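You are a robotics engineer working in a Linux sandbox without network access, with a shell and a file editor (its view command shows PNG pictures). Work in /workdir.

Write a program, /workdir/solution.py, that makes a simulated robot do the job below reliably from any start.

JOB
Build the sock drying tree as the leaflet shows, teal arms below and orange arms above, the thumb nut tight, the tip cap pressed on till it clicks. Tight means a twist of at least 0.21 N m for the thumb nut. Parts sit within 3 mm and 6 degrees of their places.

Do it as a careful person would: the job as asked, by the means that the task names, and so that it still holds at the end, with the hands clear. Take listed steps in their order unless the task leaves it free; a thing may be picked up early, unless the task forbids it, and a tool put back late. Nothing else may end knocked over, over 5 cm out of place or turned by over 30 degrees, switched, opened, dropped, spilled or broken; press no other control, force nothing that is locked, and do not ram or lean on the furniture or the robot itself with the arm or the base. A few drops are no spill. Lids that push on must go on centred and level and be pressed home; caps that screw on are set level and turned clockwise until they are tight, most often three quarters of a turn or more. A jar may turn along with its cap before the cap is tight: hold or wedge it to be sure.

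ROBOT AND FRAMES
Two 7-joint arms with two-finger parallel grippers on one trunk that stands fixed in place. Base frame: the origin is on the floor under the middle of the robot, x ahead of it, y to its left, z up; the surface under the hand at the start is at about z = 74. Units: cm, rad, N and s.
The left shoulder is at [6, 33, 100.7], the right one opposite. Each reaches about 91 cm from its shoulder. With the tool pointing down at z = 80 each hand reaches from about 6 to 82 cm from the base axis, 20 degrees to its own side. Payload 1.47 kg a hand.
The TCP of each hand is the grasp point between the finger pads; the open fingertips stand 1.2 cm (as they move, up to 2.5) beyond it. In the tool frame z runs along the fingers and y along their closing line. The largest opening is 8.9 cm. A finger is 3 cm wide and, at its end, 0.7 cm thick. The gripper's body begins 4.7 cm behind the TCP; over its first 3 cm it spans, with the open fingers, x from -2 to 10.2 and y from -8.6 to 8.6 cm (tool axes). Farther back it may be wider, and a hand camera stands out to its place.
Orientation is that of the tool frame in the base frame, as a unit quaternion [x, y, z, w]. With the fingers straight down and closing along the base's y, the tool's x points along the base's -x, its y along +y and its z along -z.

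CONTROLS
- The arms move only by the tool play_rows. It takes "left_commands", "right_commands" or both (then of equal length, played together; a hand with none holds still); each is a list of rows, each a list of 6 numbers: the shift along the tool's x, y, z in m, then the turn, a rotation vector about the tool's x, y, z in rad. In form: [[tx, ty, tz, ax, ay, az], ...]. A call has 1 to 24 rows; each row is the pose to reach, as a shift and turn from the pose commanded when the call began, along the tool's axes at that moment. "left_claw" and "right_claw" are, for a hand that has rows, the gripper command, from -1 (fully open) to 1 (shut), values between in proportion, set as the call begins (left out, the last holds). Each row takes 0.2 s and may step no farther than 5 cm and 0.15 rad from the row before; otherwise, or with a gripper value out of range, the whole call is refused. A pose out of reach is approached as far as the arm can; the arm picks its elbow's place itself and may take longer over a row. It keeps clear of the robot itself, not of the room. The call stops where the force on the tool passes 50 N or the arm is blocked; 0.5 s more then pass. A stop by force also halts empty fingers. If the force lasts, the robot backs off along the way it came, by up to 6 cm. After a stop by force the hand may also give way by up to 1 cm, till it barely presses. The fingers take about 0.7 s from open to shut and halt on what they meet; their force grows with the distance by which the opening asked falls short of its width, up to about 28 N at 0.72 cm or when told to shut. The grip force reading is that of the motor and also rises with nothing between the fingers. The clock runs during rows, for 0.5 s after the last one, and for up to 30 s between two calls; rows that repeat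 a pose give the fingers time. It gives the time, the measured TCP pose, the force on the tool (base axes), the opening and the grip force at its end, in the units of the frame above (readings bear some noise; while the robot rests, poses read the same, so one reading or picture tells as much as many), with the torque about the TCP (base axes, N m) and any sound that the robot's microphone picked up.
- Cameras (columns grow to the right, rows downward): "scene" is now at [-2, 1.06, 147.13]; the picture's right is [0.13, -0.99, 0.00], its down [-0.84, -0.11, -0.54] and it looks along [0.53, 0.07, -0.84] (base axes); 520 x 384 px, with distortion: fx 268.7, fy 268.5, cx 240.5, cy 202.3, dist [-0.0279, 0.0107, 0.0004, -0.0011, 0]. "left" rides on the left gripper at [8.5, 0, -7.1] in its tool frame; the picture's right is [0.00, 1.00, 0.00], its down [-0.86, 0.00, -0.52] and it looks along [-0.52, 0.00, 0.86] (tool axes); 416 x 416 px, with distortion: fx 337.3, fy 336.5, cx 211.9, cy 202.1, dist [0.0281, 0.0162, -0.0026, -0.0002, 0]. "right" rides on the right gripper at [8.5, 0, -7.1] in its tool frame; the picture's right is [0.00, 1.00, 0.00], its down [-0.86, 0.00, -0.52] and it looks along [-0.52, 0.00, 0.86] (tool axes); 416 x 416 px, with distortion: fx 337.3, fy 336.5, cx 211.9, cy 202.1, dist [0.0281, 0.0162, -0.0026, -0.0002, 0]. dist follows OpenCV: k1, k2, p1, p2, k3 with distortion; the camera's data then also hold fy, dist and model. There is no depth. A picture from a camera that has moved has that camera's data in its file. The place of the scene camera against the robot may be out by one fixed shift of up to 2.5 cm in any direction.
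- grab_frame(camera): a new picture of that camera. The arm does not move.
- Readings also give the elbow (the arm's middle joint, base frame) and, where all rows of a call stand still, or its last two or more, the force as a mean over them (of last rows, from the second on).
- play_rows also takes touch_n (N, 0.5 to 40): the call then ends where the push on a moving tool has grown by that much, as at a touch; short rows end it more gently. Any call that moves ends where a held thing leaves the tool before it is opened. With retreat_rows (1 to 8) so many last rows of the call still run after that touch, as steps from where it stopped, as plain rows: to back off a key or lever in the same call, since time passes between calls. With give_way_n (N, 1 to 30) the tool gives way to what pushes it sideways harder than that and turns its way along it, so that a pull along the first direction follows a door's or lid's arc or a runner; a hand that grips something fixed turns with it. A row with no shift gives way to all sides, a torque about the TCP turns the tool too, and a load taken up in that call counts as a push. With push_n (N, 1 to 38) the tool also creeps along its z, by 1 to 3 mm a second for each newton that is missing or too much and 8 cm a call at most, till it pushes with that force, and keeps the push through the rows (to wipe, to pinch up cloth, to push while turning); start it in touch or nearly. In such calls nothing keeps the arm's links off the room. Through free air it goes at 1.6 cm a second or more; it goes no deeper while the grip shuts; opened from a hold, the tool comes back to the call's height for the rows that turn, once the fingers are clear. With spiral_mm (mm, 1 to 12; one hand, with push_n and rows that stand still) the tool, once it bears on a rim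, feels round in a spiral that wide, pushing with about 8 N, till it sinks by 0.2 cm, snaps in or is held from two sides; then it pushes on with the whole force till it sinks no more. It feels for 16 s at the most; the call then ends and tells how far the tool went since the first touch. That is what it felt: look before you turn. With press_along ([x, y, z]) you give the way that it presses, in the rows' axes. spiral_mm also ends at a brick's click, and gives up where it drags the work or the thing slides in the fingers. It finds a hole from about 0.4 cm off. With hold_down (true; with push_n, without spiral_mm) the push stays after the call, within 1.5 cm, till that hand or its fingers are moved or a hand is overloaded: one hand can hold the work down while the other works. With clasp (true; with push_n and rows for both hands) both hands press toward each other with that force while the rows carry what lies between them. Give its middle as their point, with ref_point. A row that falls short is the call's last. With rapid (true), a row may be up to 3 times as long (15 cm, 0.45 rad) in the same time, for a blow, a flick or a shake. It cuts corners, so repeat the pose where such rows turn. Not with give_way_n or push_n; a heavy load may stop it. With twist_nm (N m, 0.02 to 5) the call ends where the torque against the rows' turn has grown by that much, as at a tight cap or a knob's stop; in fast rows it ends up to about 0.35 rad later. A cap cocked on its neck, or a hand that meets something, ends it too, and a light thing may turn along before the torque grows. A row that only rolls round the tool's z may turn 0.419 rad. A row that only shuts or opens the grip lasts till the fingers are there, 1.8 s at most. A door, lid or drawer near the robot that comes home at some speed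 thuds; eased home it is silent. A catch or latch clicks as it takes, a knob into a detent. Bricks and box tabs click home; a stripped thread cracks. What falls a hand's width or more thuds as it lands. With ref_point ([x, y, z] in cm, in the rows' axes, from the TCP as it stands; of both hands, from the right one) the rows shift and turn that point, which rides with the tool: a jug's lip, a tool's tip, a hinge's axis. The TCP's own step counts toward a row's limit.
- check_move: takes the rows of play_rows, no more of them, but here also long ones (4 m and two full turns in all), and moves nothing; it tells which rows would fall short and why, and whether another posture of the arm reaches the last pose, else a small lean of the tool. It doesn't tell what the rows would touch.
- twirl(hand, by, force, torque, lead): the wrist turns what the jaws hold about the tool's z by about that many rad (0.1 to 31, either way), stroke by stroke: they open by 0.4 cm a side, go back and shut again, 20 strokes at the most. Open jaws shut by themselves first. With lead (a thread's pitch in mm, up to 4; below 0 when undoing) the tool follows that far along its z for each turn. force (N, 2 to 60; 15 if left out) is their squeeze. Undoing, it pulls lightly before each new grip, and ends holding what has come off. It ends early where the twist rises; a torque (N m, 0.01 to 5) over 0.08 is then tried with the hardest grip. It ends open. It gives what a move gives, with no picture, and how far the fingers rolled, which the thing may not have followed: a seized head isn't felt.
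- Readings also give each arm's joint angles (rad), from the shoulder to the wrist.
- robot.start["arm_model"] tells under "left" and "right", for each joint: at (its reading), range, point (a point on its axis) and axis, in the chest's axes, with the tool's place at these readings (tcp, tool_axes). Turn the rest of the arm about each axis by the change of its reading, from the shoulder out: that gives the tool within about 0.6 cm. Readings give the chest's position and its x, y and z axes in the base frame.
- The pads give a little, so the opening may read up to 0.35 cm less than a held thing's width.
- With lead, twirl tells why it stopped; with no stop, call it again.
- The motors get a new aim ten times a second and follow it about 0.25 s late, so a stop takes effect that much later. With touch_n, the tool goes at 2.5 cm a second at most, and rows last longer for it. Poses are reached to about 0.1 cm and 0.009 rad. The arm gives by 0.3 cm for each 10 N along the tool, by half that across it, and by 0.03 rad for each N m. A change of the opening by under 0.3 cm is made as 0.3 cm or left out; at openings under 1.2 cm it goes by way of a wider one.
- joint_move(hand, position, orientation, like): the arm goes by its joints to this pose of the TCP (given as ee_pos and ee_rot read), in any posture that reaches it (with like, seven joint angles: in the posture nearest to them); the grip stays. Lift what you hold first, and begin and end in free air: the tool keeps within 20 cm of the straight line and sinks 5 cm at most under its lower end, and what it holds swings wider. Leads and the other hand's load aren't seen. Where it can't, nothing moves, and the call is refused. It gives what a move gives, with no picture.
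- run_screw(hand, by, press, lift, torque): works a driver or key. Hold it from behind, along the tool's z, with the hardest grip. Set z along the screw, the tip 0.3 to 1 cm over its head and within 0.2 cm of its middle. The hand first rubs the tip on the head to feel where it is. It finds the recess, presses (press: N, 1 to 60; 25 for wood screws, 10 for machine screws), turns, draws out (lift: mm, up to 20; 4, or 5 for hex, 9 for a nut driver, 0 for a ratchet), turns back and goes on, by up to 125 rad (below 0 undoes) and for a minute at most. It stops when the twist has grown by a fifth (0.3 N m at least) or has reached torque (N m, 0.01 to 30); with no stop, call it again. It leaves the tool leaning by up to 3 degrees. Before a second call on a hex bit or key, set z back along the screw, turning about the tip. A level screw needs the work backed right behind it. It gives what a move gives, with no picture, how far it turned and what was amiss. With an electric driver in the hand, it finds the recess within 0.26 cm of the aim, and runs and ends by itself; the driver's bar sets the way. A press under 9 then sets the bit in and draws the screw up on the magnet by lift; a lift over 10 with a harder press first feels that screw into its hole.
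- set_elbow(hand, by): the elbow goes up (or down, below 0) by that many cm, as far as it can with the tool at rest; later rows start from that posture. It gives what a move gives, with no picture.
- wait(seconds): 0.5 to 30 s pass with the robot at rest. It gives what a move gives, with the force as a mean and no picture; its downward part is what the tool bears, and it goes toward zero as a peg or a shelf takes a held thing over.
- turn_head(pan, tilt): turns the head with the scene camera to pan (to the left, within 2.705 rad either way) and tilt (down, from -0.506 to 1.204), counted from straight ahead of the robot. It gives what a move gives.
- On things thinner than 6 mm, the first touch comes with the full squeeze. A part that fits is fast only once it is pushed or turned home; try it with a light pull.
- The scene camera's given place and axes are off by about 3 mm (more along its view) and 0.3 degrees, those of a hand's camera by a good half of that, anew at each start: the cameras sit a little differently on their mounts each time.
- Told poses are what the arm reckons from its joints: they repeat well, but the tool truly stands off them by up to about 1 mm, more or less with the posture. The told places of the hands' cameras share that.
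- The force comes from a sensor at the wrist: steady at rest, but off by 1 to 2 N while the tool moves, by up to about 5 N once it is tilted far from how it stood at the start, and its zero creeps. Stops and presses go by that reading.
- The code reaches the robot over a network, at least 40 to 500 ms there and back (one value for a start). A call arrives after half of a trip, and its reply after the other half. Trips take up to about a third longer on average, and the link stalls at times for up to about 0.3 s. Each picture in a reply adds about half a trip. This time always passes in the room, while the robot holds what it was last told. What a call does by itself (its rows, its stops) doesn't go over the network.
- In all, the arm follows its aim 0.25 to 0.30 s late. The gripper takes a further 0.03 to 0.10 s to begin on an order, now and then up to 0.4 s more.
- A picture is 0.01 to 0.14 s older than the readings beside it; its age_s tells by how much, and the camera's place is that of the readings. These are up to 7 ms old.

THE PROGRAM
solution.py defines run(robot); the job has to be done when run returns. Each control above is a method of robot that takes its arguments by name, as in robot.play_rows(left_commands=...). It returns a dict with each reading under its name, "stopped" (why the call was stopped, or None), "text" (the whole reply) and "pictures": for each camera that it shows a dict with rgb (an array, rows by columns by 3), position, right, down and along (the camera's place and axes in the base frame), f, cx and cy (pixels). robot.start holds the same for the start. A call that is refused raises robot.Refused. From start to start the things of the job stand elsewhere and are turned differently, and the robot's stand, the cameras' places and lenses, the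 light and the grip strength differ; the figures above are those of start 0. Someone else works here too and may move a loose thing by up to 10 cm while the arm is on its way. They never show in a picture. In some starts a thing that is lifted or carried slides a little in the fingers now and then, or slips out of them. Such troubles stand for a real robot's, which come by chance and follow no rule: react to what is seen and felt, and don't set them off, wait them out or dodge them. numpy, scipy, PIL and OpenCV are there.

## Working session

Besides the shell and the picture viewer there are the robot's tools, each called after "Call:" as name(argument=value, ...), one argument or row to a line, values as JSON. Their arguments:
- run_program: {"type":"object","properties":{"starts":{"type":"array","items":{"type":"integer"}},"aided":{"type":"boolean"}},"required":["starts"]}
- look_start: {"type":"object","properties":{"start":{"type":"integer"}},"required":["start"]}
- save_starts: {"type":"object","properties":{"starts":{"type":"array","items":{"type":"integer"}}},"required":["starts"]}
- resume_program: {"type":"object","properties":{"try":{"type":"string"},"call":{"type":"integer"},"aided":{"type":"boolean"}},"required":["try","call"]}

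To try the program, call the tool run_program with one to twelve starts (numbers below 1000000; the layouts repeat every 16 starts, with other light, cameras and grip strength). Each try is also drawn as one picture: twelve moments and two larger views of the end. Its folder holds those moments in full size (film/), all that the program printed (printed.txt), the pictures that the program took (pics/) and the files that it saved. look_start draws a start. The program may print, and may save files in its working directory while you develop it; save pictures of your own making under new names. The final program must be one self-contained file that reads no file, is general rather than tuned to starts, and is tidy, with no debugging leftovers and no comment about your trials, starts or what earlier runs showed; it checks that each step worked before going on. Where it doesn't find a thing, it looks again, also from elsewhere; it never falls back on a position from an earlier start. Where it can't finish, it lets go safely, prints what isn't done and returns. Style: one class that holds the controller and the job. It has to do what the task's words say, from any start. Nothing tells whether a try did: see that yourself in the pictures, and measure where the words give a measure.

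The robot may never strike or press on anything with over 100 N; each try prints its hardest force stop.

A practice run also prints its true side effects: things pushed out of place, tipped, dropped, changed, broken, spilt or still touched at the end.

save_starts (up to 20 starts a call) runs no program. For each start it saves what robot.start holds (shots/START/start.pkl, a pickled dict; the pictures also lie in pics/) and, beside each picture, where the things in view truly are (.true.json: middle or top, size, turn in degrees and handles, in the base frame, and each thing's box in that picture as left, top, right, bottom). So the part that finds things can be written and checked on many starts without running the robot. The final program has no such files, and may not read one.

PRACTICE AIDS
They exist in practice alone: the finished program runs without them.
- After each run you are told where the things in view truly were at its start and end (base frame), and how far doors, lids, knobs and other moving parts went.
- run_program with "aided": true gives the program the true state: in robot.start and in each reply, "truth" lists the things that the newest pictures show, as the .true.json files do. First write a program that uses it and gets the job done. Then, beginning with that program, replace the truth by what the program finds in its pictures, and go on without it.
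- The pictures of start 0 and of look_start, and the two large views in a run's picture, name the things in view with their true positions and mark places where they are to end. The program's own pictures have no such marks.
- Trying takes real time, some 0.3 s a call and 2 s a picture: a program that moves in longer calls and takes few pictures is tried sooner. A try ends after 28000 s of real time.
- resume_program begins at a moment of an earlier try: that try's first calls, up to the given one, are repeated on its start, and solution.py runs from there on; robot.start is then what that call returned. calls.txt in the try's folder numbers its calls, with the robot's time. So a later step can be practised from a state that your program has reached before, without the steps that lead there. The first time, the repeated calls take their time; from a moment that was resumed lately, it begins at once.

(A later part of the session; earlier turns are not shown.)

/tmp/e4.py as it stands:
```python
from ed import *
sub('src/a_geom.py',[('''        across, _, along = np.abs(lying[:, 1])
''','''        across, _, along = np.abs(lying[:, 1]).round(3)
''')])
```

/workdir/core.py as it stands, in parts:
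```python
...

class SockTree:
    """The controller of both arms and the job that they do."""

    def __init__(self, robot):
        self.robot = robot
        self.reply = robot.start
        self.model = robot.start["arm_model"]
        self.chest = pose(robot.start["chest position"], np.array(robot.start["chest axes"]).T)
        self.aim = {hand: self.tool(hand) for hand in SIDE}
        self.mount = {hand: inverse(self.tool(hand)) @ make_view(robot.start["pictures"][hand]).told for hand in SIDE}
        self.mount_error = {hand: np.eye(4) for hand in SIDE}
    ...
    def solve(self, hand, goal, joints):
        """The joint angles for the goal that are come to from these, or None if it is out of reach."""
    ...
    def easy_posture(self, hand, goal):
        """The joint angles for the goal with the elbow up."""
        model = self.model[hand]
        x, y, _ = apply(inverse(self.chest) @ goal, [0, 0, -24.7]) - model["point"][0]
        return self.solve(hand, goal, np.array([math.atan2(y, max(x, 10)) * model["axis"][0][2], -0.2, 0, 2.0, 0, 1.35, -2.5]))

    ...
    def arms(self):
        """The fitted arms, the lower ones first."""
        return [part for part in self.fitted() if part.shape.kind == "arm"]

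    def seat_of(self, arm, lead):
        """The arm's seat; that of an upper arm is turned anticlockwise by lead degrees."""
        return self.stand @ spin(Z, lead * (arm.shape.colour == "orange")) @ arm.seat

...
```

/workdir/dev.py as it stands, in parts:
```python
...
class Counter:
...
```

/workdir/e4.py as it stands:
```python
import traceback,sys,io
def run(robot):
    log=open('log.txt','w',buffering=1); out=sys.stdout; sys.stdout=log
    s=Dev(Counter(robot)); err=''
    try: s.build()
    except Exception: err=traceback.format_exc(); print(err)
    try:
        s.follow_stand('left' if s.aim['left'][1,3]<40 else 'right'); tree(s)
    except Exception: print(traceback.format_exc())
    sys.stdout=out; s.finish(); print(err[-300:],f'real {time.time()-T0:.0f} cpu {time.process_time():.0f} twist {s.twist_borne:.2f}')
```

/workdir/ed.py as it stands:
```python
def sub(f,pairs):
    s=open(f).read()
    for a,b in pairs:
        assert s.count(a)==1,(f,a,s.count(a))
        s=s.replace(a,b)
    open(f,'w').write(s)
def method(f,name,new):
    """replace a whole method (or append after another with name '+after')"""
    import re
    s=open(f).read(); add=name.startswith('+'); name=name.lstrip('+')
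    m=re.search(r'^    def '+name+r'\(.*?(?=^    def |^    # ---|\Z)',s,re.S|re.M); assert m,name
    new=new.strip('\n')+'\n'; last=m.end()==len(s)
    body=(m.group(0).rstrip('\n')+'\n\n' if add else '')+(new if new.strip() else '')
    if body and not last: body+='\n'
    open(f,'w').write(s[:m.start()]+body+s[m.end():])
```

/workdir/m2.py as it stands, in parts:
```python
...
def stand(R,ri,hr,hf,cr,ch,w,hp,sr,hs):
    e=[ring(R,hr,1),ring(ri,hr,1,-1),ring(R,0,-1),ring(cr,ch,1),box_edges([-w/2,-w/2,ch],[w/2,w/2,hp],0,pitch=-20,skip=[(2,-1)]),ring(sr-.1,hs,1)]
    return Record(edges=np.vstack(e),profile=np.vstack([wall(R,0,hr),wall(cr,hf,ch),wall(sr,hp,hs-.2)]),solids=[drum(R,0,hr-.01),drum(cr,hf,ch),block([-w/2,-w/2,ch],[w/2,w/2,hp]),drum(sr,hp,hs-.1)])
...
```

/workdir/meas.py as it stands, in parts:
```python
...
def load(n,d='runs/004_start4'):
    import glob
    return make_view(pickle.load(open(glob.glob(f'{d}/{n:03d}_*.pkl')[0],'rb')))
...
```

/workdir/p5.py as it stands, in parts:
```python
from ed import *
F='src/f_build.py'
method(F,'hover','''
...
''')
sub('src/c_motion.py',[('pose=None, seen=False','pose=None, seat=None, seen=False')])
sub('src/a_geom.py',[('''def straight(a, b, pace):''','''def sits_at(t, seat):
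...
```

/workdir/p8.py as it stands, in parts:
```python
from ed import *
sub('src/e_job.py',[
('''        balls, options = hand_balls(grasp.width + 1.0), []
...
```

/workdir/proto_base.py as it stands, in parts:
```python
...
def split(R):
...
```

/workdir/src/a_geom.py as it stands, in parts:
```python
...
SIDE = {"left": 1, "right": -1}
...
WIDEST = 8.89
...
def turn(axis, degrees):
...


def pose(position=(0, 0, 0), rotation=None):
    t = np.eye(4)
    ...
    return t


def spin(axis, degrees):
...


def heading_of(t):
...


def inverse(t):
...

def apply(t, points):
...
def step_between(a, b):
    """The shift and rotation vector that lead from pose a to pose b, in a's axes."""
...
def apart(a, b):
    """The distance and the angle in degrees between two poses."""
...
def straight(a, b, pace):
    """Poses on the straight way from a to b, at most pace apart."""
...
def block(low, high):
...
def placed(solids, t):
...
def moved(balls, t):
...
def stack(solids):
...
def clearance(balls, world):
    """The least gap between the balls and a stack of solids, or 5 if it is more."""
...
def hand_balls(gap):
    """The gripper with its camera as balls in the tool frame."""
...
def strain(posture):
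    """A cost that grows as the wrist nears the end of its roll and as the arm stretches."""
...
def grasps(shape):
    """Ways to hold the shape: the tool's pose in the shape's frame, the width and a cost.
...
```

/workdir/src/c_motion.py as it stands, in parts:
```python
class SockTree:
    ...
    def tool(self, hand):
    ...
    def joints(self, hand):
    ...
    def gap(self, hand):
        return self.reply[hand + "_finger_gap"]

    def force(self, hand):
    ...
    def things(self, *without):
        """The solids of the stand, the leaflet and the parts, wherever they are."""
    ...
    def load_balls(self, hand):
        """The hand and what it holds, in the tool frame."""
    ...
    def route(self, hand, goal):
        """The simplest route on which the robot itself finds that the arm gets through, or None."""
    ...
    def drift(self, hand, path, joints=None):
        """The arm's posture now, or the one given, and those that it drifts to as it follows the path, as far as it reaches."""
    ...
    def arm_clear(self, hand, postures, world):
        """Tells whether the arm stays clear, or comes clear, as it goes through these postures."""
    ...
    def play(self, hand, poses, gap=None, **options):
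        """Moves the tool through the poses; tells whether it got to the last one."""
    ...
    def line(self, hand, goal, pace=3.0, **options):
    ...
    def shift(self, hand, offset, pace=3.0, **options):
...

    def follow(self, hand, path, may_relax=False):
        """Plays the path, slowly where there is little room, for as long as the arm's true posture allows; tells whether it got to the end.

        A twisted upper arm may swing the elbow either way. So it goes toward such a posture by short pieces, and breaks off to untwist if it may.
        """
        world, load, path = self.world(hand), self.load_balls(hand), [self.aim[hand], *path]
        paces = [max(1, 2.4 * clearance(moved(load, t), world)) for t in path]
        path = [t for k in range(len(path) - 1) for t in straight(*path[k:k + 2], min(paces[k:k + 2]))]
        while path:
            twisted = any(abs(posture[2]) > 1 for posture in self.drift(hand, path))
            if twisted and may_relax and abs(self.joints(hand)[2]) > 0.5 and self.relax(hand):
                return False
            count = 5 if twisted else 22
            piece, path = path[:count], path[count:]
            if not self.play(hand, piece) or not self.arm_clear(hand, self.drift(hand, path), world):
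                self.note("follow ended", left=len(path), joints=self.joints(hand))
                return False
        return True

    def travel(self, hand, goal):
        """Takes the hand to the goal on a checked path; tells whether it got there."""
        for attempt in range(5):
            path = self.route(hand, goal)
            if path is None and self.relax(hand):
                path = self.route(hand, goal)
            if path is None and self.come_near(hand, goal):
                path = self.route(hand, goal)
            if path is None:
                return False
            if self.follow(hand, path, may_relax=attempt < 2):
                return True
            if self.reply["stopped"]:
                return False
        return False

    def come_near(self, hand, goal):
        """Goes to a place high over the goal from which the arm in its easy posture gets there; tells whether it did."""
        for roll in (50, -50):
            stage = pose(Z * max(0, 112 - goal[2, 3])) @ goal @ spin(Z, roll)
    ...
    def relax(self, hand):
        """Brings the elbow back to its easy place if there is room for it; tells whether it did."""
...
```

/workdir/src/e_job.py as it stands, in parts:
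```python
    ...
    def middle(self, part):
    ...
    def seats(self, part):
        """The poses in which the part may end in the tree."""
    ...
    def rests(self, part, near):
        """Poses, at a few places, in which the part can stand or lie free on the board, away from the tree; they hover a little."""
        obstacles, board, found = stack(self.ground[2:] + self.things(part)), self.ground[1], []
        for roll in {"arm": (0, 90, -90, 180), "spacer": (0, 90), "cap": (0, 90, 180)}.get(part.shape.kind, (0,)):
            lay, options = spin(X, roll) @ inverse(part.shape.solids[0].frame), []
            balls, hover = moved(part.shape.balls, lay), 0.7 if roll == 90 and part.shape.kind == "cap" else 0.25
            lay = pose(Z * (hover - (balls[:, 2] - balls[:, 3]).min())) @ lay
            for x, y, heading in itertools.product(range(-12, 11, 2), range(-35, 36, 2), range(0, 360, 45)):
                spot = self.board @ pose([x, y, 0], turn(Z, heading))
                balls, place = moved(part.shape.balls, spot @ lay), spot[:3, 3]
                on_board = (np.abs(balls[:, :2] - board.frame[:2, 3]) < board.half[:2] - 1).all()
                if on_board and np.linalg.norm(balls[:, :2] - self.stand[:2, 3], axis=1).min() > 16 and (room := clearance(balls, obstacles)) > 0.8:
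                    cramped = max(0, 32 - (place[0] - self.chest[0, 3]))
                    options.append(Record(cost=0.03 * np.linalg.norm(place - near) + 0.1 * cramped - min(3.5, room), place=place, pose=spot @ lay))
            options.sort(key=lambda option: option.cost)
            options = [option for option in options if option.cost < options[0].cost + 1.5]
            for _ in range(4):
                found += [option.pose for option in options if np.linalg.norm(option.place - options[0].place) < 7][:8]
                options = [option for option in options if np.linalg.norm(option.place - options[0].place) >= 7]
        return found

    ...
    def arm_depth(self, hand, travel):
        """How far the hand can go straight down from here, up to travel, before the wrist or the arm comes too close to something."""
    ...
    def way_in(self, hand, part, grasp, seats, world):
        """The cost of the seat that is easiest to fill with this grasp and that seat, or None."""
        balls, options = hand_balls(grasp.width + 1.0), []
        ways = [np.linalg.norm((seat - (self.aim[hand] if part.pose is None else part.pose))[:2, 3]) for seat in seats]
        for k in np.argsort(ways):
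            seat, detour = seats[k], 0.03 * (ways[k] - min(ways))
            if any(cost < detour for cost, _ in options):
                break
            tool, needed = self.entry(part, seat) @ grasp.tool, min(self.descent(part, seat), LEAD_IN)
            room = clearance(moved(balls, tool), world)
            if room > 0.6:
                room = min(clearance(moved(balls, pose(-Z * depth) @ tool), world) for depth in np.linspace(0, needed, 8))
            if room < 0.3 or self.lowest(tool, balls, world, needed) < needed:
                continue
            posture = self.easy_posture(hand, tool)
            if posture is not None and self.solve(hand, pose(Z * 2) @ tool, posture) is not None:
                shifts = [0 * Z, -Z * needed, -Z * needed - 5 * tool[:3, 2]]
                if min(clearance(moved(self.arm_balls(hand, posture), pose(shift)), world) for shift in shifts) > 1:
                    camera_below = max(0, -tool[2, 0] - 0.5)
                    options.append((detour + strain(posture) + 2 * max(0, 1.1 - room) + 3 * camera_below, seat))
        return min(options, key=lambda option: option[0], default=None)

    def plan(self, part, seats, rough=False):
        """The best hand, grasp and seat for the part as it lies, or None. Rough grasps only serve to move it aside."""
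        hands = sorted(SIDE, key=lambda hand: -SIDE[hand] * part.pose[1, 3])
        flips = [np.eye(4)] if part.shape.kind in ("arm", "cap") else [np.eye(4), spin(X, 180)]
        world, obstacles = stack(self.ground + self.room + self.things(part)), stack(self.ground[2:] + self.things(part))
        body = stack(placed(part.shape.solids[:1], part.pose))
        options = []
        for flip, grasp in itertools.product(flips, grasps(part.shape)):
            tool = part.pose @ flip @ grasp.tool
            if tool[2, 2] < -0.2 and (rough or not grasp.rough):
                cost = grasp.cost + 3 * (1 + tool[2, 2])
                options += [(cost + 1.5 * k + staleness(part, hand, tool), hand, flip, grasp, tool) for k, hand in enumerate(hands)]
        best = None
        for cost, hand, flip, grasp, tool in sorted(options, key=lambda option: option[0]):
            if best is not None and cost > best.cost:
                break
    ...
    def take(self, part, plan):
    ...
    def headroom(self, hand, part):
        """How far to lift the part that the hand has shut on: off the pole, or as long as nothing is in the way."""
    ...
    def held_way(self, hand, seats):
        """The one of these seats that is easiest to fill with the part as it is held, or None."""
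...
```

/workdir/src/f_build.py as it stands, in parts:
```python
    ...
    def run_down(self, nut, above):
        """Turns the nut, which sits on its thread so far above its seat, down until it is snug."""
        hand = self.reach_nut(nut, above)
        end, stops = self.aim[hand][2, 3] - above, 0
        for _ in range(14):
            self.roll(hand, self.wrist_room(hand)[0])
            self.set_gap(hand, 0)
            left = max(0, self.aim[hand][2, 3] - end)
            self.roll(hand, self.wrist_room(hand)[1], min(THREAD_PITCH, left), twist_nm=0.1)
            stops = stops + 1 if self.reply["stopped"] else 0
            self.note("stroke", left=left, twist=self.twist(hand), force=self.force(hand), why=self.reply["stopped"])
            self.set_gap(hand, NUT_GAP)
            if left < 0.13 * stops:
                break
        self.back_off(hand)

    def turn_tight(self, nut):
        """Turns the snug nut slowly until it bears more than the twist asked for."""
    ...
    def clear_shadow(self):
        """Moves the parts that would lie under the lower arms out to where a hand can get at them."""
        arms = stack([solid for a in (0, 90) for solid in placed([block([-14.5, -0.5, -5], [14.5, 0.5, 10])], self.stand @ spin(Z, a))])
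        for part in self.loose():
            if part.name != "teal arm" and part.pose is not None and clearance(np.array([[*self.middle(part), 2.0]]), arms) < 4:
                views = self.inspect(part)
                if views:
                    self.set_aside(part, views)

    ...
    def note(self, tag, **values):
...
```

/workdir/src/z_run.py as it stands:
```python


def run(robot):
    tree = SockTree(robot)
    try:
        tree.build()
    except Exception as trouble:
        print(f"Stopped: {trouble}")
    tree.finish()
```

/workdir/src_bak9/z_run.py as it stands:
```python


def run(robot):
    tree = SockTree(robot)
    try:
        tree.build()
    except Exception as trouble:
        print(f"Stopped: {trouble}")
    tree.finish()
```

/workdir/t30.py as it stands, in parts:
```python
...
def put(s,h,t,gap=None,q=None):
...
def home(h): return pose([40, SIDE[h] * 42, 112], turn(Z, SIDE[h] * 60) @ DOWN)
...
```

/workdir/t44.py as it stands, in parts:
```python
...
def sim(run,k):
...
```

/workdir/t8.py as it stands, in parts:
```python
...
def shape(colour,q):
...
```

```bash
cd /workdir; cat mk.py | head -40; grep -n "== 15" runs/043_start90/log.txt; sed -n '/== 15/,$p' runs/043_start90/log.txt | grep -v "turned\|twists\|slow travel\| arm match\| stand " | cut -c1-190 | head -40; grep -c "no plan" runs/043_start8[67]/log.txt; grep "pick name" runs/043_start90/log.txt | cut -c1-150
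```

```text
import sys,glob,ast,re
src=''.join(open(f).read() for f in sorted(glob.glob('/workdir/src/[a-y]_*.py')))
open('/workdir/core.py','w').write(src)
if len(sys.argv)>1:
    out=src+'\n'+open('/workdir/dev.py').read()+'\n'+open(sys.argv[1]).read()
else:
    src=src[:src.index('\n    def note(self')]
    out=''.join(l for l in src.splitlines(True) if not l.strip().startswith('self.note('))+open('/workdir/src/z_run.py').read()
    assert 'note' not in out
    tree=ast.parse(out)
    words=re.findall(r'\w+',out)
    for n in ast.walk(tree):
        if isinstance(n,ast.FunctionDef):
            if words.count(n.name)<2 and n.name not in('__init__','run'): print('unused function',n.name)
            loads={x.id for x in ast.walk(n) if isinstance(x,ast.Name) and isinstance(x.ctx,ast.Load)}
            for v in ({x.id for x in ast.walk(n) if isinstance(x,ast.Name) and isinstance(x.ctx,ast.Store)}|{a.arg for a in n.args.args})-loads-{'_','self'}: print('unused',v,'in',n.name)
    for n in tree.body:
        if isinstance(n,ast.Assign):
            for x in ast.walk(n.targets[0]):
                if isinstance(x,ast.Name) and words.count(x.id)<2: print('unused const',x.id)
    print(len(out.splitlines()),'lines, longest',max(map(len,out.splitlines())))
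open('/workdir/solution.py','w').write(out)
compile(out,'solution.py','exec')
179:== 15 t=1341.7 calls=655
== 15 t=1341.7 calls=655
 1847/201 sides errors=[0.06 0.04 -0.04 -0.06 -0.06 -0.13 -0.27 -0.04]
 1875/205 sides errors=[0.09 0.07 -0.01 -0.03 -0.03 -0.09 0.08 -0.02]
 1975/218 pick name=tip cap hand=right at=[28.32 10.46 76.29] grasp=[0.22 0.06 2.03] tilt=15 cost=5.09
   PLAY failed right 729 short [27.46 10.51 83.75] gap 3.92
 1994/219 follow ended left=0 joints=[0.96 0.18 0.2 2.27 -0.43 0.6 -1.9]
   PLAY failed right 731 short [27.44 10.5  83.67] gap 3.96
 1998/219 follow ended left=0 joints=[0.97 0.18 0.2 2.28 -0.44 0.59 -1.89]
   PLAY failed right 733 short [27.4  10.47 83.59] gap 4.0
 2003/220 follow ended left=0 joints=[0.96 0.18 0.2 2.29 -0.43 0.59 -1.9]
 2016/220 close failed error=[0.66 -0.43 -2.69 -1.03 0.81 0.73] force=[0 -0.3 -0.2] stop=ght hand): the force on the tool changed by as much as was asked; the 
 2038/227 come near at=[28.38 10.49 89.48]
   PLAY failed left 750 short [28.87  9.95 90.94] gap 8.89
 2046/227 follow ended left=0 joints=[0.58 -0.47 0.23 2.66 0.09 0.9 0.95]
   PLAY failed left 752 short [28.56 10.13 90.68] gap 8.89
 2053/227 follow ended left=0 joints=[0.58 -0.48 0.23 2.68 0.09 0.9 0.97]
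   PLAY failed left 754 stopped in row 3 (left hand): the force on the tool passed its limit at 58 N (the readings are from after the stop); the commanded pose is now the mea [28.64 10.24 90
 2059/227 follow ended left=0 joints=[0.57 -0.48 0.24 2.68 0.09 0.89 0.97]
 2073/234 pick name=tip cap hand=left at=[28.31 10.44 76.28] grasp=[0.33 0.33 2.21] tilt=30 cost=5.99
   PLAY failed left 776 stopped in row 5 (left hand): the held thing left the tool; the commanded pose is now the measured one [ 26.59  15.64 111.43] gap 0.0
   heard: thud 776
 2106/238 follow ended left=0 joints=[0.01 -0.96 0.22 2.4 0.53 1.55 -1.25]
 2106/238 dropped name=tip cap at=[26.59 15.64 111.43]
 2122/243 moved name=tip cap by=[-1.14 6.16 -0.89]
 2149/251 no plan name=tip cap at=[25.52 21.72 76.23] axis=[0.08 0.36 -0.93]
 2150/253 pick name=tip cap hand=right at=[25.52 21.72 76.23] grasp=[0.28 -1.06 -2.4] tilt=150 cost=8.83
 2171/254 grip views=1 match=0.87 count=53 change=[-0.01 -0.02 0.04 -0.11 0.1 -0]
 2180/254 put down name=tip cap at=[31.83 18.17 76.35]
 2193/257 no plan name=tip cap at=[31.8 18.12 76.26] axis=[-0 -0 -1]
 2195/259 pick name=tip cap hand=left at=[31.8 18.12 76.26] grasp=[0.78 -0.78 -2.4] tilt=150 cost=8.36
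   PLAY failed left 829 short [34.86 20.95 83.58] gap 3.87
 2203/259 follow ended left=0 joints=[-0.68 -0.11 0.8 2.55 0.58 1.06 0.5]
   PLAY failed left 831 short [34.85 20.98 83.44] gap 3.96
 2209/259 follow ended left=0 joints=[-0.68 -0.1 0.81 2.55 0.57 1.06 0.52]
   PLAY failed left 833 short [34.85 21.03 83.37] gap 3.96
 2214/259 follow ended left=0 joints=[-0.69 -0.08 0.81 2.54 0.56 1.06 0.53]
   PLAY failed left 835 stopped in row 2 (left hand): the force on the tool passed its limit at 52 N (the readings are from after the stop); the commanded pose is now the mea [34.92 21.04 83
 2220/259 follow ended left=0 joints=[-0.69 -0.1 0.81 2.56 0.59 1.04 0.5]
 2249/262 come near at=[33.02 19.67 94.59]
 2258/264 no plan name=tip cap at=[31.81 18.11 76.27] axis=[0 0 -1]
runs/043_start86/log.txt:1
runs/043_start87/log.txt:7
 344/50 pick name=long spacer hand=left at=[55.32 20.76 77.74] grasp=[0 0 4.03] tilt=0 cost=0.44
 404/53 pick name=teal hub hand=left at=[38.76 41.18 75.97] grasp=[-0.23 0.13 2.08] tilt=15 cost=3.95
 478/61 pick name=short spacer hand=right at=[56.95 -1.99 75.44] grasp=[0 1.88 0] tilt=90 cost=4.83
 570/77 pick name=thumb nut hand=left at=[22.96 0.01 75.55] grasp=[-0.18 0 2.42] tilt=15 cost=5.02
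 676/109 pick name=teal arm hand=left at=[40.78 28.14 78.96] grasp=[5.5 0 1.29] tilt=0 cost=1.87
 735/116 pick name=teal arm hand=right at=[31.77 28.16 78.98] grasp=[5 0 1.29] tilt=0 cost=3.21
 813/127 pick name=teal arm hand=right at=[27.27 28.16 78.97] grasp=[5 0 1.29] tilt=0 cost=3.35
 884/131 pick name=teal arm hand=left at=[52.11 39.13 78.35] grasp=[5 0 1.29] tilt=0 cost=1.84
 944/136 pick name=lock disc hand=right at=[49.29 -21.32 76.37] grasp=[0 0 1.56] tilt=0 cost=0.94
 975/138 pick name=lock disc hand=right at=[47.88 -11.18 76.43] grasp=[0.2 -0.35 1.51] tilt=15 cost=1.74
 1027/141 pick name=short spacer hand=right at=[47.67 -29.9 76.62] grasp=[0 1.81 1.99] tilt=75 cost=3.82
 1075/143 pick name=orange hub hand=right at=[45 -37.5 75.62] grasp=[0.12 -0.44 1.39] tilt=15 cost=1.38
 1118/147 pick name=orange arm hand=right at=[36.51 -19.77 79.12] grasp=[5.27 0 1.26] tilt=15 cost=2.37
 1208/156 pick name=orange arm hand=left at=[27.31 -21.24 79.06] grasp=[4 0 1.29] tilt=0 cost=2.82
 1291/162 pick name=orange arm hand=right at=[56.4 -28.73 77.32] grasp=[3.5 0 1.29] tilt=0 cost=1.24
 1366/171 pick name=orange arm hand=right at=[35.73 -35.67 78.15] grasp=[2.06 0 2.03] tilt=30 cost=3.09
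 1505/193 pick name=lock disc hand=left at=[49.22 27.56 76.26] grasp=[0 0 1.56] tilt=0 cost=1.54
 1550/197 pick name=thumb nut hand=left at=[22.85 0 75.45] grasp=[0.57 -0.15 2.21] tilt=15 cost=4.28
 1975/218 pick name=tip cap hand=right at=[28.32 10.46 76.29] grasp=[0.22 0.06 2.03] tilt=15 cost=5.09
 2073/234 pick name=tip cap hand=left at=[28.31 10.44 76.28] grasp=[0.33 0.33 2.21] tilt=30 cost=5.99
 2150/253 pick name=tip cap hand=right at=[25.52 21.72 76.23] grasp=[0.28 -1.06 -2.4] tilt=150 cost=8.83
 2195/259 pick name=tip cap hand=left at=[31.8 18.12 76.26] grasp=[0.78 -0.78 -2.4] tilt=150 cost=8.36
 2263/269 pick name=tip cap hand=right at=[31.81 18.11 76.27] grasp=[-0.28 -1.06 -2.4] tilt=150 cost=9.01
 2324/280 pick name=tip cap hand=right at=[30.89 17.85 76.31] grasp=[-1.06 -0.28 -2.4] tilt=150 cost=9.33
 2377/306 pick name=tip cap hand=left at=[30.91 17.85 76.29] grasp=[0.78 -0.78 -2.4] tilt=150 cost=9.59
 2453/320 pick name=tip cap hand=right at=[31.74 18.18 76.33] grasp=[-0.78 0.78 -2.4] tilt=150 cost=9.65
 2552/356 pick name=tip cap hand=right at=[31.92 18.12 76.32] grasp=[-1.06 -0.28 -2.4] tilt=150 cost=10.04
 2606/384 pick name=tip cap hand=right at=[31.89 18.09 76.26] grasp=[-0.78 0.78 -2.4] tilt=150 cost=10.79
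 2708/419 pick name=tip cap hand=left at=[31.76 18.15 76.35] grasp=[0.78 -0.78 -2.4] tilt=150 cost=10.65
 2788/432 pick name=tip cap hand=right at=[31.77 18.15 76.32] grasp=[-0.28 -1.06 -2.4] tilt=150 cost=11.62
 2855/451 pick name=tip cap hand=right at=[31.66 18.15 76.27] grasp=[-1.06 0.28 -2.4] tilt=150 cost=11.90
 2912/465 pick name=tip cap hand=left at=[31.9 18.08 76.28] grasp=[0.78 -0.78 -2.4] tilt=150 cost=12.57
```

```bash
cd /workdir; cat > t66.py <<'E'
from t44 import *
for run in sys.argv[1:]:
    s=sim(run,15)
    fs=sorted(glob.glob(f'runs/{run}/*.pkl')); T=None
    for f in fs[::-1]:
        p=pickle.load(open(f,'rb'))
        if p['fitted']==15 and p['held'] is None and p['t']>s.reply['t']+60 and sum('arm' in t['name'] for t in p['truth'])>=7: T=p['truth']
    print(run,'pitch',[round(math.degrees(step_between(s.seat_of(a,0),a.pose)[4]),1) for a in s.arms()],'tip z',[round(float(apply(a.pose,[a.shape.length-.38,0,.81])[2]),2) for a in s.arms()])
    print('   seat tip z',[round(float(apply(s.seat_of(a,0),[a.shape.length-.38,0,.81])[2]),2) for a in s.arms()[::4]],[(t['centre'][2],t['tilt']) for t in T or [] if 'arm' in t['name']])
    try:
        s=sim(run,16); print('   at 16',[round(math.degrees(step_between(s.seat_of(a,0),a.pose)[4]),1) for a in s.arms()],'tip z',[round(float(apply(a.pose,[a.shape.length-.38,0,.81])[2]),2) for a in s.arms()])
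    except Exception as e: pass
E
python3 t66.py 043_start90 043_start81 043_start97 043_start84 043_start94
```

```text
043_start90 pitch [4.0, 4.1, 2.9, 2.2, 3.9, 3.8, 2.3, 2.3] tip z [87.47, 87.57, 87.65, 87.78, 95.86, 95.99, 96.04, 96.08]
   seat tip z [88.33, 96.43] [(86.4, 0), (86.4, 0), (86.4, 0), (86.4, 0), (94.5, 0), (94.5, 0), (94.5, 0), (94.5, 0)]
043_start81 pitch [2.8, 2.7, 2.0, 3.1, 0.9, 3.8, 2.6, 4.5] tip z [87.77, 87.66, 87.83, 87.61, 96.14, 95.98, 95.98, 95.78]
   seat tip z [88.23, 96.33] [(86.5, 0), (86.4, 0), (86.4, 0), (86.4, 1), (94.5, 0), (94.5, 0), (94.5, 0), (94.5, 0)]
   at 16 [1.4, 0.6, -0.7, -0.2, 0.1, 0.4, 0.3, 0.3] tip z [88.02, 88.11, 88.43, 88.29, 96.3, 96.4, 96.36, 96.42]
043_start97 pitch [2.7, 3.4, 3.0, 2.5, 1.3, 3.6, 2.6, 5.4] tip z [87.74, 87.57, 87.78, 87.82, 96.23, 96.07, 96.1, 95.85]
   seat tip z [88.33, 96.43] [(86.4, 0), (86.4, 1), (86.4, 0), (86.4, 0), (94.5, 0), (94.5, 0), (94.5, 0), (94.5, 0)]
   at 16 [1.5, -0.3, 2.4, 0.1, 1.2, 0.5, 1.0, 1.3] tip z [87.94, 88.37, 87.85, 88.32, 96.24, 96.47, 96.39, 96.49]
043_start84 pitch [3.4, 2.8, 3.8, 3.4, 2.8, 3.1, 3.6, 2.5] tip z [87.54, 87.69, 87.57, 87.57, 96.1, 96.0, 95.95, 96.06]
   seat tip z [88.31, 96.41] [(86.4, 0), (86.5, 0), (86.4, 0), (86.4, 0), (94.5, 0), (94.5, 0), (94.5, 0), (94.5, 0)]
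   at 16 [0.9, -0.8, 0.2, 0.3, 0.7, 0.4, -0.1, -0.3] tip z [88.04, 88.36, 88.29, 88.24, 96.31, 96.42, 96.48, 96.46]
043_start94 pitch [2.9, 2.9, 2.6, 4.7, 3.4, 3.6, 1.4, 4.6] tip z [87.56, 87.58, 87.67, 87.32, 95.83, 95.92, 96.07, 95.65]
   seat tip z [88.16, 96.26] [(86.4, 0), (86.4, 0), (86.4, 0), (86.4, 1), (94.5, 0), (94.5, 0), (94.5, 0), (94.5, 0)]
   at 16 [-1.2, -0.5, -0.7, 1.8, 0.2, -0.0, -1.3, 0.0] tip z [88.4, 88.35, 88.38, 87.93, 96.42, 96.53, 96.56, 96.39]
```

```bash
cd /workdir; sed -n '/== 2 /,/== 3 /p' runs/043_start90/log.txt | cut -c1-190 | head -30; python3 - <<'E'
import json,numpy as np
for n in range(16):
    T=json.load(open(f'shots/{n}/pics/000_scene.true.json'))['things']
    d=[t for t in T if 'disc' in t['name']]
    key='centre' if 'centre' in d[0] else 'middle'
    if len(d)<2: print(n,'?'); continue
    st=np.array([d[0][key][0]-9.45,(d[0][key][1]+d[1][key][1])/2])
    out=[]
    for t in T:
        r=np.array(t[key][:2])-st; q=np.abs(r)
        dist=min(np.hypot(max(0,q[0]-14.5),max(0,q[1]-.5)),np.hypot(max(0,q[1]-14.5),max(0,q[0]-.5)))
        if dist<10 and any(w in t['name'] for w in ('cap','nut','short','orange hub')): out.append(f"{t['name'].split()[-1]} {r.round(1)} d={dist:.1f}")
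    print(n,st.round(1),out)
E
```

```text
== 2 t=236.5 calls=130
 478/61 pick name=short spacer hand=right at=[56.95 -1.99 75.44] grasp=[0 1.88 0] tilt=90 cost=4.83
 504/62 grip views=1 match=0.97 count=62 change=[-0.01 -0.08 0.13 0.07 0.02 0]
 515/63 put down name=short spacer at=[47.66 -29.87 76.61]
 570/77 pick name=thumb nut hand=left at=[22.96 0.01 75.55] grasp=[-0.18 0 2.42] tilt=15 cost=5.02
   slow travel False 30 [19.34  0.02 81.92]
 676/109 pick name=teal arm hand=left at=[40.78 28.14 78.96] grasp=[5.5 0 1.29] tilt=0 cost=1.87
 709/110 grip views=2 match=0.94 count=175 change=[0.1 -0.05 -0.01 0.02 -0.31 0.11]
 709/110 stand match=0.85 count=186 shift=[0.04 -0.04 -0.08]
 712/110 touch caught=1.00 depth=2.00 first=1.18
 715/110 sink got=[0.08 -0 -2.02] force=[0.2 -0.1 0.2]
 719/110 stand match=0.88 count=251 shift=[0.01 -0 -0.09]
 719/110 confirm step=[0.07 0.01 -0.06 0.05 7.97 -0.02] match=0.99 count=100 filled=1.00
    teal arm [47.7   3.06 85.68] yaw -0.0 tilt 8.0 | truth ([47.8, 3.2, 85.9], 0.0, 6)
== 3 t=424.1 calls=201
0 [44.8  3.2] ['spacer [12.3 -0.3] d=0.0', 'cap [-12.6   5. ] d=4.5']
1 [39.8  8.2] ['spacer [  6.2 -13.8] d=5.7', 'nut [ -8.9 -14.5] d=8.4', 'cap [  0.2 -16.5] d=2.0']
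2 [49.8  8.2] ['nut [-11.9  -3.4] d=2.9', 'cap [ -1.2 -14.9] d=0.8']
3 [44.8  8.2] ['spacer [  7.  -15.5] d=6.5', 'nut [ -2.  -11.5] d=1.5', 'cap [-13.9   4.8] d=4.3']
4 [49.8 -1.8] ['spacer [17.1  2.2] d=3.1', 'nut [-14.6  -1.7] d=1.2', 'cap [-14.8   6.8] d=6.3']
5 [49.8 -1.8] ['spacer [18.9  6.7] d=7.6', 'nut [-14.3   9.1] d=8.6', 'cap [-12.5  -4.8] d=4.3']
6 [39.8  3.2] ['spacer [18.4 -2.9] d=4.5', 'nut [-13.    5.2] d=4.7']
7 [44.8  8.2] ['spacer [13.4 -2.9] d=2.4', 'cap [-14.5   0.7] d=0.2']
8 [39.8  3.2] ['spacer [17.3 -9.6] d=9.5', 'nut [-9.5 15.4] d=9.1']
9 [49.8  3.2] ['spacer [13.1  8.7] d=8.2', 'nut [-14.2  -4.3] d=3.8', 'cap [ -9.1 -14.3] d=8.6']
10 [39.8  3.2] ['spacer [17.2 -5.2] d=5.4', 'nut [-16.8  -3.2] d=3.6', 'cap [-11.4   7.3] d=6.8']
11 [49.8  8.2] ['cap [-14.5   1.4] d=0.9']
12 [44.8  8.2] ['nut [  2.7 -15.2] d=2.3', 'cap [ -5.2 -13.5] d=4.7']
13 [39.8 -6.8] ['spacer [18.   2.8] d=4.1', 'nut [ -0.2 -12.4] d=0.0', 'cap [  4.9 -15.8] d=4.5']
14 [44.8  8.2] ['spacer [16.4 -4.7] d=4.6', 'nut [-9.2 14.5] d=8.7', 'cap [ -5.8 -11.7] d=5.3']
15 [39.8 -1.8] ['spacer [11.3  2.8] d=2.3', 'nut [ -2.3 -14.8] d=1.9', 'cap [-14.9   5.6] d=5.1']
```

```bash
cd /workdir; cat > /tmp/p.py <<'E'
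from ed import *
method('src/c_motion.py','follow','''
    def follow(self, hand, path, may_relax=False):
        """Plays the path, feeling its way where there is little room, for as long as the arm's true posture allows; tells whether it got to the end.

        A twisted upper arm may swing the elbow either way. So it goes toward such a posture by short pieces, and breaks off to untwist if it may.
        """
        world, load, path = self.world(hand), self.load_balls(hand), [self.aim[hand], *path]

        def room(t):
            return clearance(moved(load, t), world)

        path = [t for a, b in zip(path, path[1:]) for t in straight(a, b, max(1, 2.4 * min(room(a), room(b))))]
        while path:
            twisted = any(abs(posture[2]) > 1 for posture in self.drift(hand, path))
            if twisted and may_relax and abs(self.joints(hand)[2]) > 0.5 and self.relax(hand):
                return False
            tight, poses = next(itertools.groupby(path[:5 if twisted else 22], lambda t: room(t) < 1))
            piece = list(poses)
            path = path[len(piece):]
            if not self.play(hand, piece, **({"touch_n": 7} if tight else {})) or not self.arm_clear(hand, self.drift(hand, path), world):
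                self.note("follow ended", left=len(path), joints=self.joints(hand), tight=tight, why=self.reply["stopped"], at=self.tool(hand)[:3, 3])
                return False
        return True
''')
method('src/c_motion.py','travel','''
    def travel(self, hand, goal):
        """Takes the hand to the goal on a checked path; tells whether it got there. Where it meets something, it goes a step back."""
        for attempt in range(5):
            path = self.route(hand, goal)
            if path is None and self.relax(hand):
                path = self.route(hand, goal)
            if path is None and self.come_near(hand, goal):
                path = self.route(hand, goal)
            if path is None:
                return False
            trail = [self.aim[hand], *path]
            if self.follow(hand, path, may_relax=attempt < 2):
                return True
            if self.reply["stopped"] or np.linalg.norm(self.force(hand)) > 12:
                self.line(hand, trail[np.argmin([sum(apart(self.aim[hand], t)) for t in path])], 1.0)
                return False
        return False
''')
sub('src/e_job.py',[
('''                    camera_below = max(0, -tool[2, 0] - 0.5)
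                    options.append((detour + strain(posture) + 2 * max(0, 1.1 - room) + 3 * camera_below, seat))''',
'''                    camera_below, upside_down = max(0, -tool[2, 0] - 0.5), seat[2, 2] < -0.7
                    options.append((detour + strain(posture) + 2 * max(0, 1.1 - room) + 3 * camera_below + 8 * upside_down, seat))'''),
('''                    cramped = max(0, 32 - (place[0] - self.chest[0, 3]))
''','''                    cramped = max(0, 32 - (place[0] - self.chest[0, 3])) + 2 * max(0, 24 - np.linalg.norm(place - self.stand[:3, 3]))
'''),
])
sub('src/f_build.py',[
('''        """Turns the nut, which sits on its thread so far above its seat, down until it is snug."""''','''        """Turns the nut, which sits on its thread so far above its seat, down until it is snug. That lifts the drooping arms level."""'''),
('''            if left < 0.13 * stops:
                break
''','''            if left < 0.13 * stops:
                break
        for arm in self.arms():
            arm.pose = pose(arm.pose[:3, 3], turn(Z, heading_of(arm.pose)))
'''),
('''        """Moves the parts that would lie under the lower arms out to where a hand can get at them."""
        arms = stack([solid for a in (0, 90) for solid in placed([block([-14.5, -0.5, -5], [14.5, 0.5, 10])], self.stand @ spin(Z, a))])
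''','''        """Moves the parts that would lie under the arms out to where a hand can get at them."""
        spans = (0, 14.5), (45, 10.5), (90, 14.5), (135, 10.5)
        arms = stack([placed([block([-reach, -0.5, -5], [reach, 0.5, 10])], self.stand @ spin(Z, a))[0] for a, reach in spans])
'''),
])
E
PYTHONPATH=. python3 /tmp/p.py; python3 mk.py e4.py
cat > t67.py <<'E'
# chain: upside-down cap -> rest -> fit
from t44 import *
run=sys.argv[1]; rng=np.random.default_rng(int(sys.argv[2]))
for i in range(int(sys.argv[3])):
  s=sim(run,15); cap=s.parts[-1]; cap.misses=[]
  for a in s.arms(): a.pose=s.seat_of(a,0)
  W=stack(s.ground+s.things(cap))
  while True:
    p=np.array([31.8,18.1,76.27]) if i==0 and run.endswith('90') else s.stand[:3,3]+[rng.uniform(-15,13),rng.uniform(-25,25),1.07]
    cap.pose=pose(p,turn(Z,rng.uniform(0,360))@turn(X,180))
    if clearance(moved(cap.shape.balls,pose(Z*.1)@cap.pose),W)>-0.05: break
  print('at',p-s.stand[:3,3]); t=time.time()
  for k in range(4):
    for h in SIDE: put(s,h,home(h),WIDEST)
    pl=s.plan(cap,s.seats(cap))
    if pl: print('  fit',pl.hand,round(pl.cost,1),round(time.time()-t)); break
    pl=s.plan(cap,s.rests(cap,s.middle(cap)),rough=True)
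    if pl is None: print('  NO ROUGH'); break
    h=pl.hand; cap.misses.append((h,cap.pose@pl.grasp.tool)); s.reply[h+'_finger_gap']=pl.gap; tool=cap.pose@pl.grasp.tool
    a=s.travel(h,tool@pose(-Z*5))
    if not a: print('  no travel'); continue
    s.line(h,tool); s.reply[h+'_finger_gap']=pl.grasp.width; L=s.headroom(h,cap); s.take(cap,pl); s.shift(h,Z*L)
    rest=s.held_way(h,s.rests(cap,s.aim[h][:3,3])); b=rest is not None and s.travel(h,pose(Z*4)@rest@inverse(cap.grip))
    print('  rough',h,round(pl.cost,1),'toolz',tool[:3,2],b,'rest',rest[:3,3]-s.stand[:3,3],rest[:3,2],'toolz',(rest@pl.grasp.tool)[:3,2],s.arm_depth(h,4))
    s.held[h]=None; cap.pose=rest.copy(); cap.pose[2,3]=s.stand[2,3]+1.03
E
(timeout 560 python3 t67.py 043_start90 0 6 > o1.txt & timeout 560 python3 t67.py 043_start84 1 6 > o2.txt; wait); cat o1.txt o2.txt | grep -v joint_move
```

```text
(no output)
```

```bash
cd /workdir; (timeout 400 python3 -u -m cProfile -s cumtime t67.py 043_start90 0 1 > o1.txt & timeout 400 python3 -u t67.py 043_start84 1 6 > o2.txt; wait); head -40 o1.txt| cut -c1-150; cat o2.txt | grep -v joint_move
```

```text
at [-0.67 22.52  1.07]
  rough left 19.8 toolz [ 0.08 -0.7  -0.71] True rest [ 7.95 30.98  1.3 ] [ 0.  0. -1.] toolz [ 0.71  0.   -0.71] 4
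  rough left 7.2 toolz [-0.18 -0.18 -0.97] True rest [ 7.95 30.98  1.61] [ 0. -1.  0.] toolz [-0.   -0.97 -0.26] 4
  fit left 5.4 20
at [11.56 -9.41  1.07]
   come near {'at': array([ 50.16, -36.49,  82.4 ])}
  rough right 9.8 toolz [-0.12 -0.23 -0.97] True rest [  1.95 -33.02   1.61] [0.71 0.71 0.  ] toolz [ 0.68  0.68 -0.26] 4
  fit right 5.7 19
at [-14.23  12.68   1.07]
  rough right 9.9 toolz [ 0.3  -0.19 -0.93] True rest [-12.05  14.98   1.61] [0.71 0.71 0.  ] toolz [ 0.84  0.48 -0.26] 4
  fit left 4.8 39
at [-5.77 14.42  1.07]
  rough left 12.2 toolz [-0.82 -0.28 -0.5 ] True rest [-4.05 24.98  1.61] [-1.  0.  0.] toolz [-0.5   0.   -0.87] 4
  fit left 6.9 38
at [ -2.3  -18.3    1.07]
  rough right 22.2 toolz [ 0.  0. -1.] True rest [-12.05 -15.02   1.3 ] [-0. -0. -1.] toolz [-0. -0. -1.] 4
  rough right 15.1 toolz [-0.35  0.35 -0.87] True rest [-12.05 -15.02   1.3 ] [-0. -0. -1.] toolz [-0.35  0.35 -0.87] 4
  rough right 15.4 toolz [ 0.35 -0.35 -0.87] True rest [-12.05 -15.02   1.3 ] [ 0.  0. -1.] toolz [-0.35  0.35 -0.87] 4
  rough left 16.2 toolz [ 0.25 -0.43 -0.87] True rest [-12.05 -15.02   1.3 ] [ 0.  0. -1.] toolz [ 0.25 -0.43 -0.87] 4
at [ -9.3  -11.88   1.07]
  no travel
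```

```bash
cd /workdir; cat > t68.py <<'E'
from t44 import *
s=sim('043_start84',15); cap=s.parts[-1]; cap.misses=[]
for a in s.arms(): a.pose=s.seat_of(a,0)
for h in SIDE: put(s,h,home(h),WIDEST)
cap.pose=pose(s.stand[:3,3]+[-12.05,-15.02,1.03],turn(X,180))
R=s.rests(cap,s.middle(cap))
import collections
print(collections.Counter((tuple((r[:3,3]-s.stand[:3,3]).round()[:2].tolist()),round(r[2,2])) for r in R))
t=time.time(); pl=s.plan(cap,[r for r in R if abs(r[2,2])<.3],rough=True); print(pl and pl.cost,time.time()-t)
W=stack(s.ground+s.room+s.things(cap))
c=collections.Counter()
for g in grasps(cap.shape):
    tool=cap.pose@g.tool
    if tool[2,2]<-.2:
        cl=clearance(moved(hand_balls(g.width),tool),W); body=clearance(moved(hand_balls(g.width+.6),tool),stack(placed(cap.shape.solids,cap.pose)))
        if cl>0.1 and body>.1: c[round(math.degrees(math.acos(-tool[2,2]))),round(g.cost,1),round(abs(tool[2,1]),2),round(g.width,1)]+=1
print(sorted(c.items()))
E
python3 t68.py
```

```text
Counter({((-12.0, -33.0), 1): 8, ((-4.0, -33.0), 1): 8, ((4.0, -33.0), 1): 8, ((-12.0, -15.0), 1): 8, ((-12.0, -33.0), 0): 8, ((-4.0, -33.0), 0): 8, ((4.0, -33.0), 0): 8, ((-12.0, -15.0), 0): 8, ((-12.0, -33.0), -1): 8, ((-4.0, -33.0), -1): 8, ((4.0, -33.0), -1): 8, ((-12.0, -15.0), -1): 8})
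9.63773773085879 3.1890861988067627
[((0, 10, np.float64(0.0), 2.0), 48), ((15, np.float64(5.9), np.float64(0.0), np.float64(2.0)), 2), ((15, np.float64(6.4), np.float64(0.0), np.float64(2.0)), 2), ((15, np.float64(7.3), np.float64(0.0), np.float64(2.0)), 2), ((15, 10, np.float64(0.0), 2.0), 45), ((30, 6, np.float64(0.0), 2.0), 35), ((45, 6, np.float64(0.0), 2.0), 25)]
```

```bash
cd /workdir; cat > /tmp/p.py <<'E'
from ed import *
sub('src/e_job.py',[
('''        flips = [np.eye(4)] if part.shape.kind in ("arm", "cap") else [np.eye(4), spin(X, 180)]
''',''),
('''itertools.product(flips, grasps(part.shape)):''','''holds_on(part):'''),
])
sub('src/a_geom.py',[
('''

class SockTree:''','''

def holds_on(part):
    """Pairs of a turn under which the part looks the same and a grasp on the part so turned."""
    ways = grasps(part.shape)
    if part.shape.kind == "cap" and part.pose[2, 2] < -0.9:
        return itertools.product([spin(Z, a) for a in range(0, 360, 15)], [grasp for grasp in ways if abs(grasp.tool[0, 1]) > 0.99])
    return itertools.product([spin(X, a) for a in ([0] if part.shape.kind in ("arm", "cap") else [0, 180])], ways)


class SockTree:'''),
])
E
PYTHONPATH=. python3 /tmp/p.py; python3 mk.py e4.py; sed -i 's/np.array(\[31.8,18.1,76.27\])/np.array([31.8,18.1,s.stand[2,3]+1.07])/' t67.py
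(timeout 400 python3 -u t67.py 043_start90 0 8 > o1.txt & timeout 400 python3 -u t67.py 043_start84 1 8 > o2.txt; wait); cat o1.txt o2.txt | grep -v joint_move
```

```text
at [-7.94 15.07  1.07]
at [-0.67 22.52  1.07]Traceback (most recent call last):
  File "/tmp/p.py", line 7, in <module>
    sub('src/a_geom.py',[
    ~~~^^^^^^^^^^^^^^^^^^
    ('''
    ^^^^
    ...<11 lines>...
    class SockTree:'''),
    ^^^^^^^^^^^^^^^^^^^^
    ])
    ^^
  File "/workdir/ed.py", line 4, in sub
    assert s.count(a)==1,(f,a,s.count(a))
           ^^^^^^^^^^^^^
AssertionError: ('src/a_geom.py', '\n\nclass SockTree:', 0)
Traceback (most recent call last):
  File "/workdir/t67.py", line 15, in <module>
    pl=s.plan(cap,s.seats(cap))
  File "/workdir/core.py", line 1401, in plan
    for flip, grasp in holds_on(part):
                       ^^^^^^^^
NameError: name 'holds_on' is not defined
Traceback (most recent call last):
  File "/workdir/t67.py", line 15, in <module>
    pl=s.plan(cap,s.seats(cap))
  File "/workdir/core.py", line 1401, in plan
    for flip, grasp in holds_on(part):
                       ^^^^^^^^
NameError: name 'holds_on' is not defined
```

```bash
cd /workdir; tail -c 200 src/a_geom.py | cat -A | tail -5; head -c 200 src/b_vision.py; cat >> src/a_geom.py <<'E'


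def holds_on(part):
    """Pairs of a turn under which the part looks the same and a grasp on the part so turned."""
    ways = grasps(part.shape)
    if part.shape.kind == "cap" and part.pose[2, 2] < -0.9:
        return itertools.product([spin(Z, a) for a in range(0, 360, 15)], [grasp for grasp in ways if abs(grasp.tool[0, 1]) > 0.99])
    return itertools.product([spin(X, a) for a in ([0] if part.shape.kind in ("arm", "cap") else [0, 180])], ways)
E
python3 mk.py e4.py
(timeout 400 python3 -u t67.py 043_start90 0 8 > o1.txt & timeout 400 python3 -u t67.py 043_start84 1 8 > o2.txt; wait); cat o1.txt o2.txt | grep -v joint_move
```

```text
tion, shape.width, aside, depth, abs(lean) / 30 + 0.6 / depth + 0.3 * k + 0.3 * abs(aside))$
        if 0 < abs(lean) < 90:$
            add_rough(Z * z, rotation, lean, shape.width, 3)$
    return ways$


# ------------------------------------------------------------------ vision

def make_view(picture):
    axes = np.array([picture[key] for key in ("right", "down", "along")], float).T
    told = posat [-7.94 15.07  1.07]
  no travel
  no travel
  no travel
  no travel
at [ -7.45 -22.95   1.07]
  rough left 15.9 toolz [-0.03  0.26 -0.97] True rest [ 8.03 31.13  1.61] [ 0. -1.  0.] toolz [-0.   -0.97 -0.26] 4
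  fit left 5.7 34
at [ 7.77 20.64  1.07]
  rough left 7.5 toolz [ 0.16 -0.2  -0.97] True rest [ 8.03 31.13  1.61] [ 0. -1.  0.] toolz [-0.   -0.97 -0.26] 4
  fit left 5.1 32
at [-14.06  11.48   1.07]
  no travel
  no travel
at [-0.67 22.52  1.07]
  no travel
  no travel
  no travel
  no travel
at [11.56 -9.41  1.07]
   come near {'at': array([ 50.16, -36.49,  82.4 ])}
  rough right 8.0 toolz [-0.12 -0.23 -0.97] True rest [  1.95 -33.02   1.61] [0.71 0.71 0.  ] toolz [ 0.68  0.68 -0.26] 4
  fit right 5.7 46
at [-14.23  12.68   1.07]
  no travel
  no travel
  no travel
  no travel
at [-5.77 14.42  1.07]
  no travel
  no travel
```

```bash
cd /workdir; cat > t68.py <<'E'
from t44 import *
for run,p in (('043_start90',[-7.94,15.07]),('043_start84',[-.67,22.52]),('043_start84',[-14.23,12.68]),('043_start84',[-5.77,14.42])):
  s=sim(run,15); cap=s.parts[-1]; cap.misses=[]
  for a in s.arms(): a.pose=s.seat_of(a,0)
  for h in SIDE: put(s,h,home(h),WIDEST)
  cap.pose=pose(s.stand[:3,3]+[*p,1.07],turn(X,180)); t=time.time()
  pl=s.plan(cap,s.rests(cap,s.middle(cap)),rough=True); h=pl.hand; tool=cap.pose@pl.flip@pl.grasp.tool; print(h,pl.cost,tool[:3,3],tool[:3,2],tool[:3,0],time.time()-t)
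  s.reply[h+'_finger_gap']=pl.gap; goal=tool@pose(-Z*5); W=s.world(h); t=time.time()
  print([round(float(clearance(moved(s.load_balls(h),tool@pose(-Z*b)),W)),2) for b in range(0,24,2)],s.easy_posture(h,goal),s.solve(h,goal,s.joints(h)),s.travel(h,goal),time.time()-t)
E
timeout 500 python3 -u t68.py
```

```text
left 9.912106502083988 [32.9  19.2  78.54] [-0.5  -0.5  -0.71] [ 0.5   0.5  -0.71] 44.40033459663391
[0.15, 0.51, 0.82, 1.35, 2.77, 3.91, 4.32, 5.0, 5.0, 5.0, 5.0, 5.0] [ 0.07  0.18 -0.07  2.37  0.57  1.26  0.42] [-0.14  0.19  0.15  2.37  0.54  1.24  0.45] True 0.0952756404876709
left 7.274621678639707 [49.15 22.06 78.74] [ 0.   -0.26 -0.97] [-0.    0.97 -0.26] 3.7961292266845703
[0.63, 1.49, 2.85, 4.69, 5.0, 5.0, 5.0, 5.0, 5.0, 5.0, 5.0, 5.0] [ 0.14  0.1  -0.01  2.35  0.41  0.7   1.38] [-0.08  0.11  0.21  2.35  0.38  0.69  1.4 ] True 0.10781240463256836
left 7.634000985047897 [36.8  11.52 78.74] [-0.22 -0.13 -0.97] [ 0.84  0.48 -0.26] 51.24392771720886
[0.63, 1.52, 2.03, 1.75, 1.75, 1.66, 1.67, 2.21, 3.18, 3.94, 4.3, 5.0] [ 0.49  0.02 -0.02  2.41  0.29  0.87  0.79] [-0.03  0.03  0.5   2.41  0.27  0.87  0.8 ] True 0.09435367584228516
left 7.395969413244016 [44.05 13.96 78.74] [ 0.   -0.26 -0.97] [-0.    0.97 -0.26] 23.854161977767944
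[0.63, 1.52, 2.2, 2.83, 3.23, 3.4, 3.78, 4.62, 5.0, 5.0, 5.0, 5.0] [ 0.38  0.01 -0.02  2.48  0.44  0.6   1.57] [0.   0.01 0.36 2.48 0.44 0.6  1.57] True 0.13700604438781738
```

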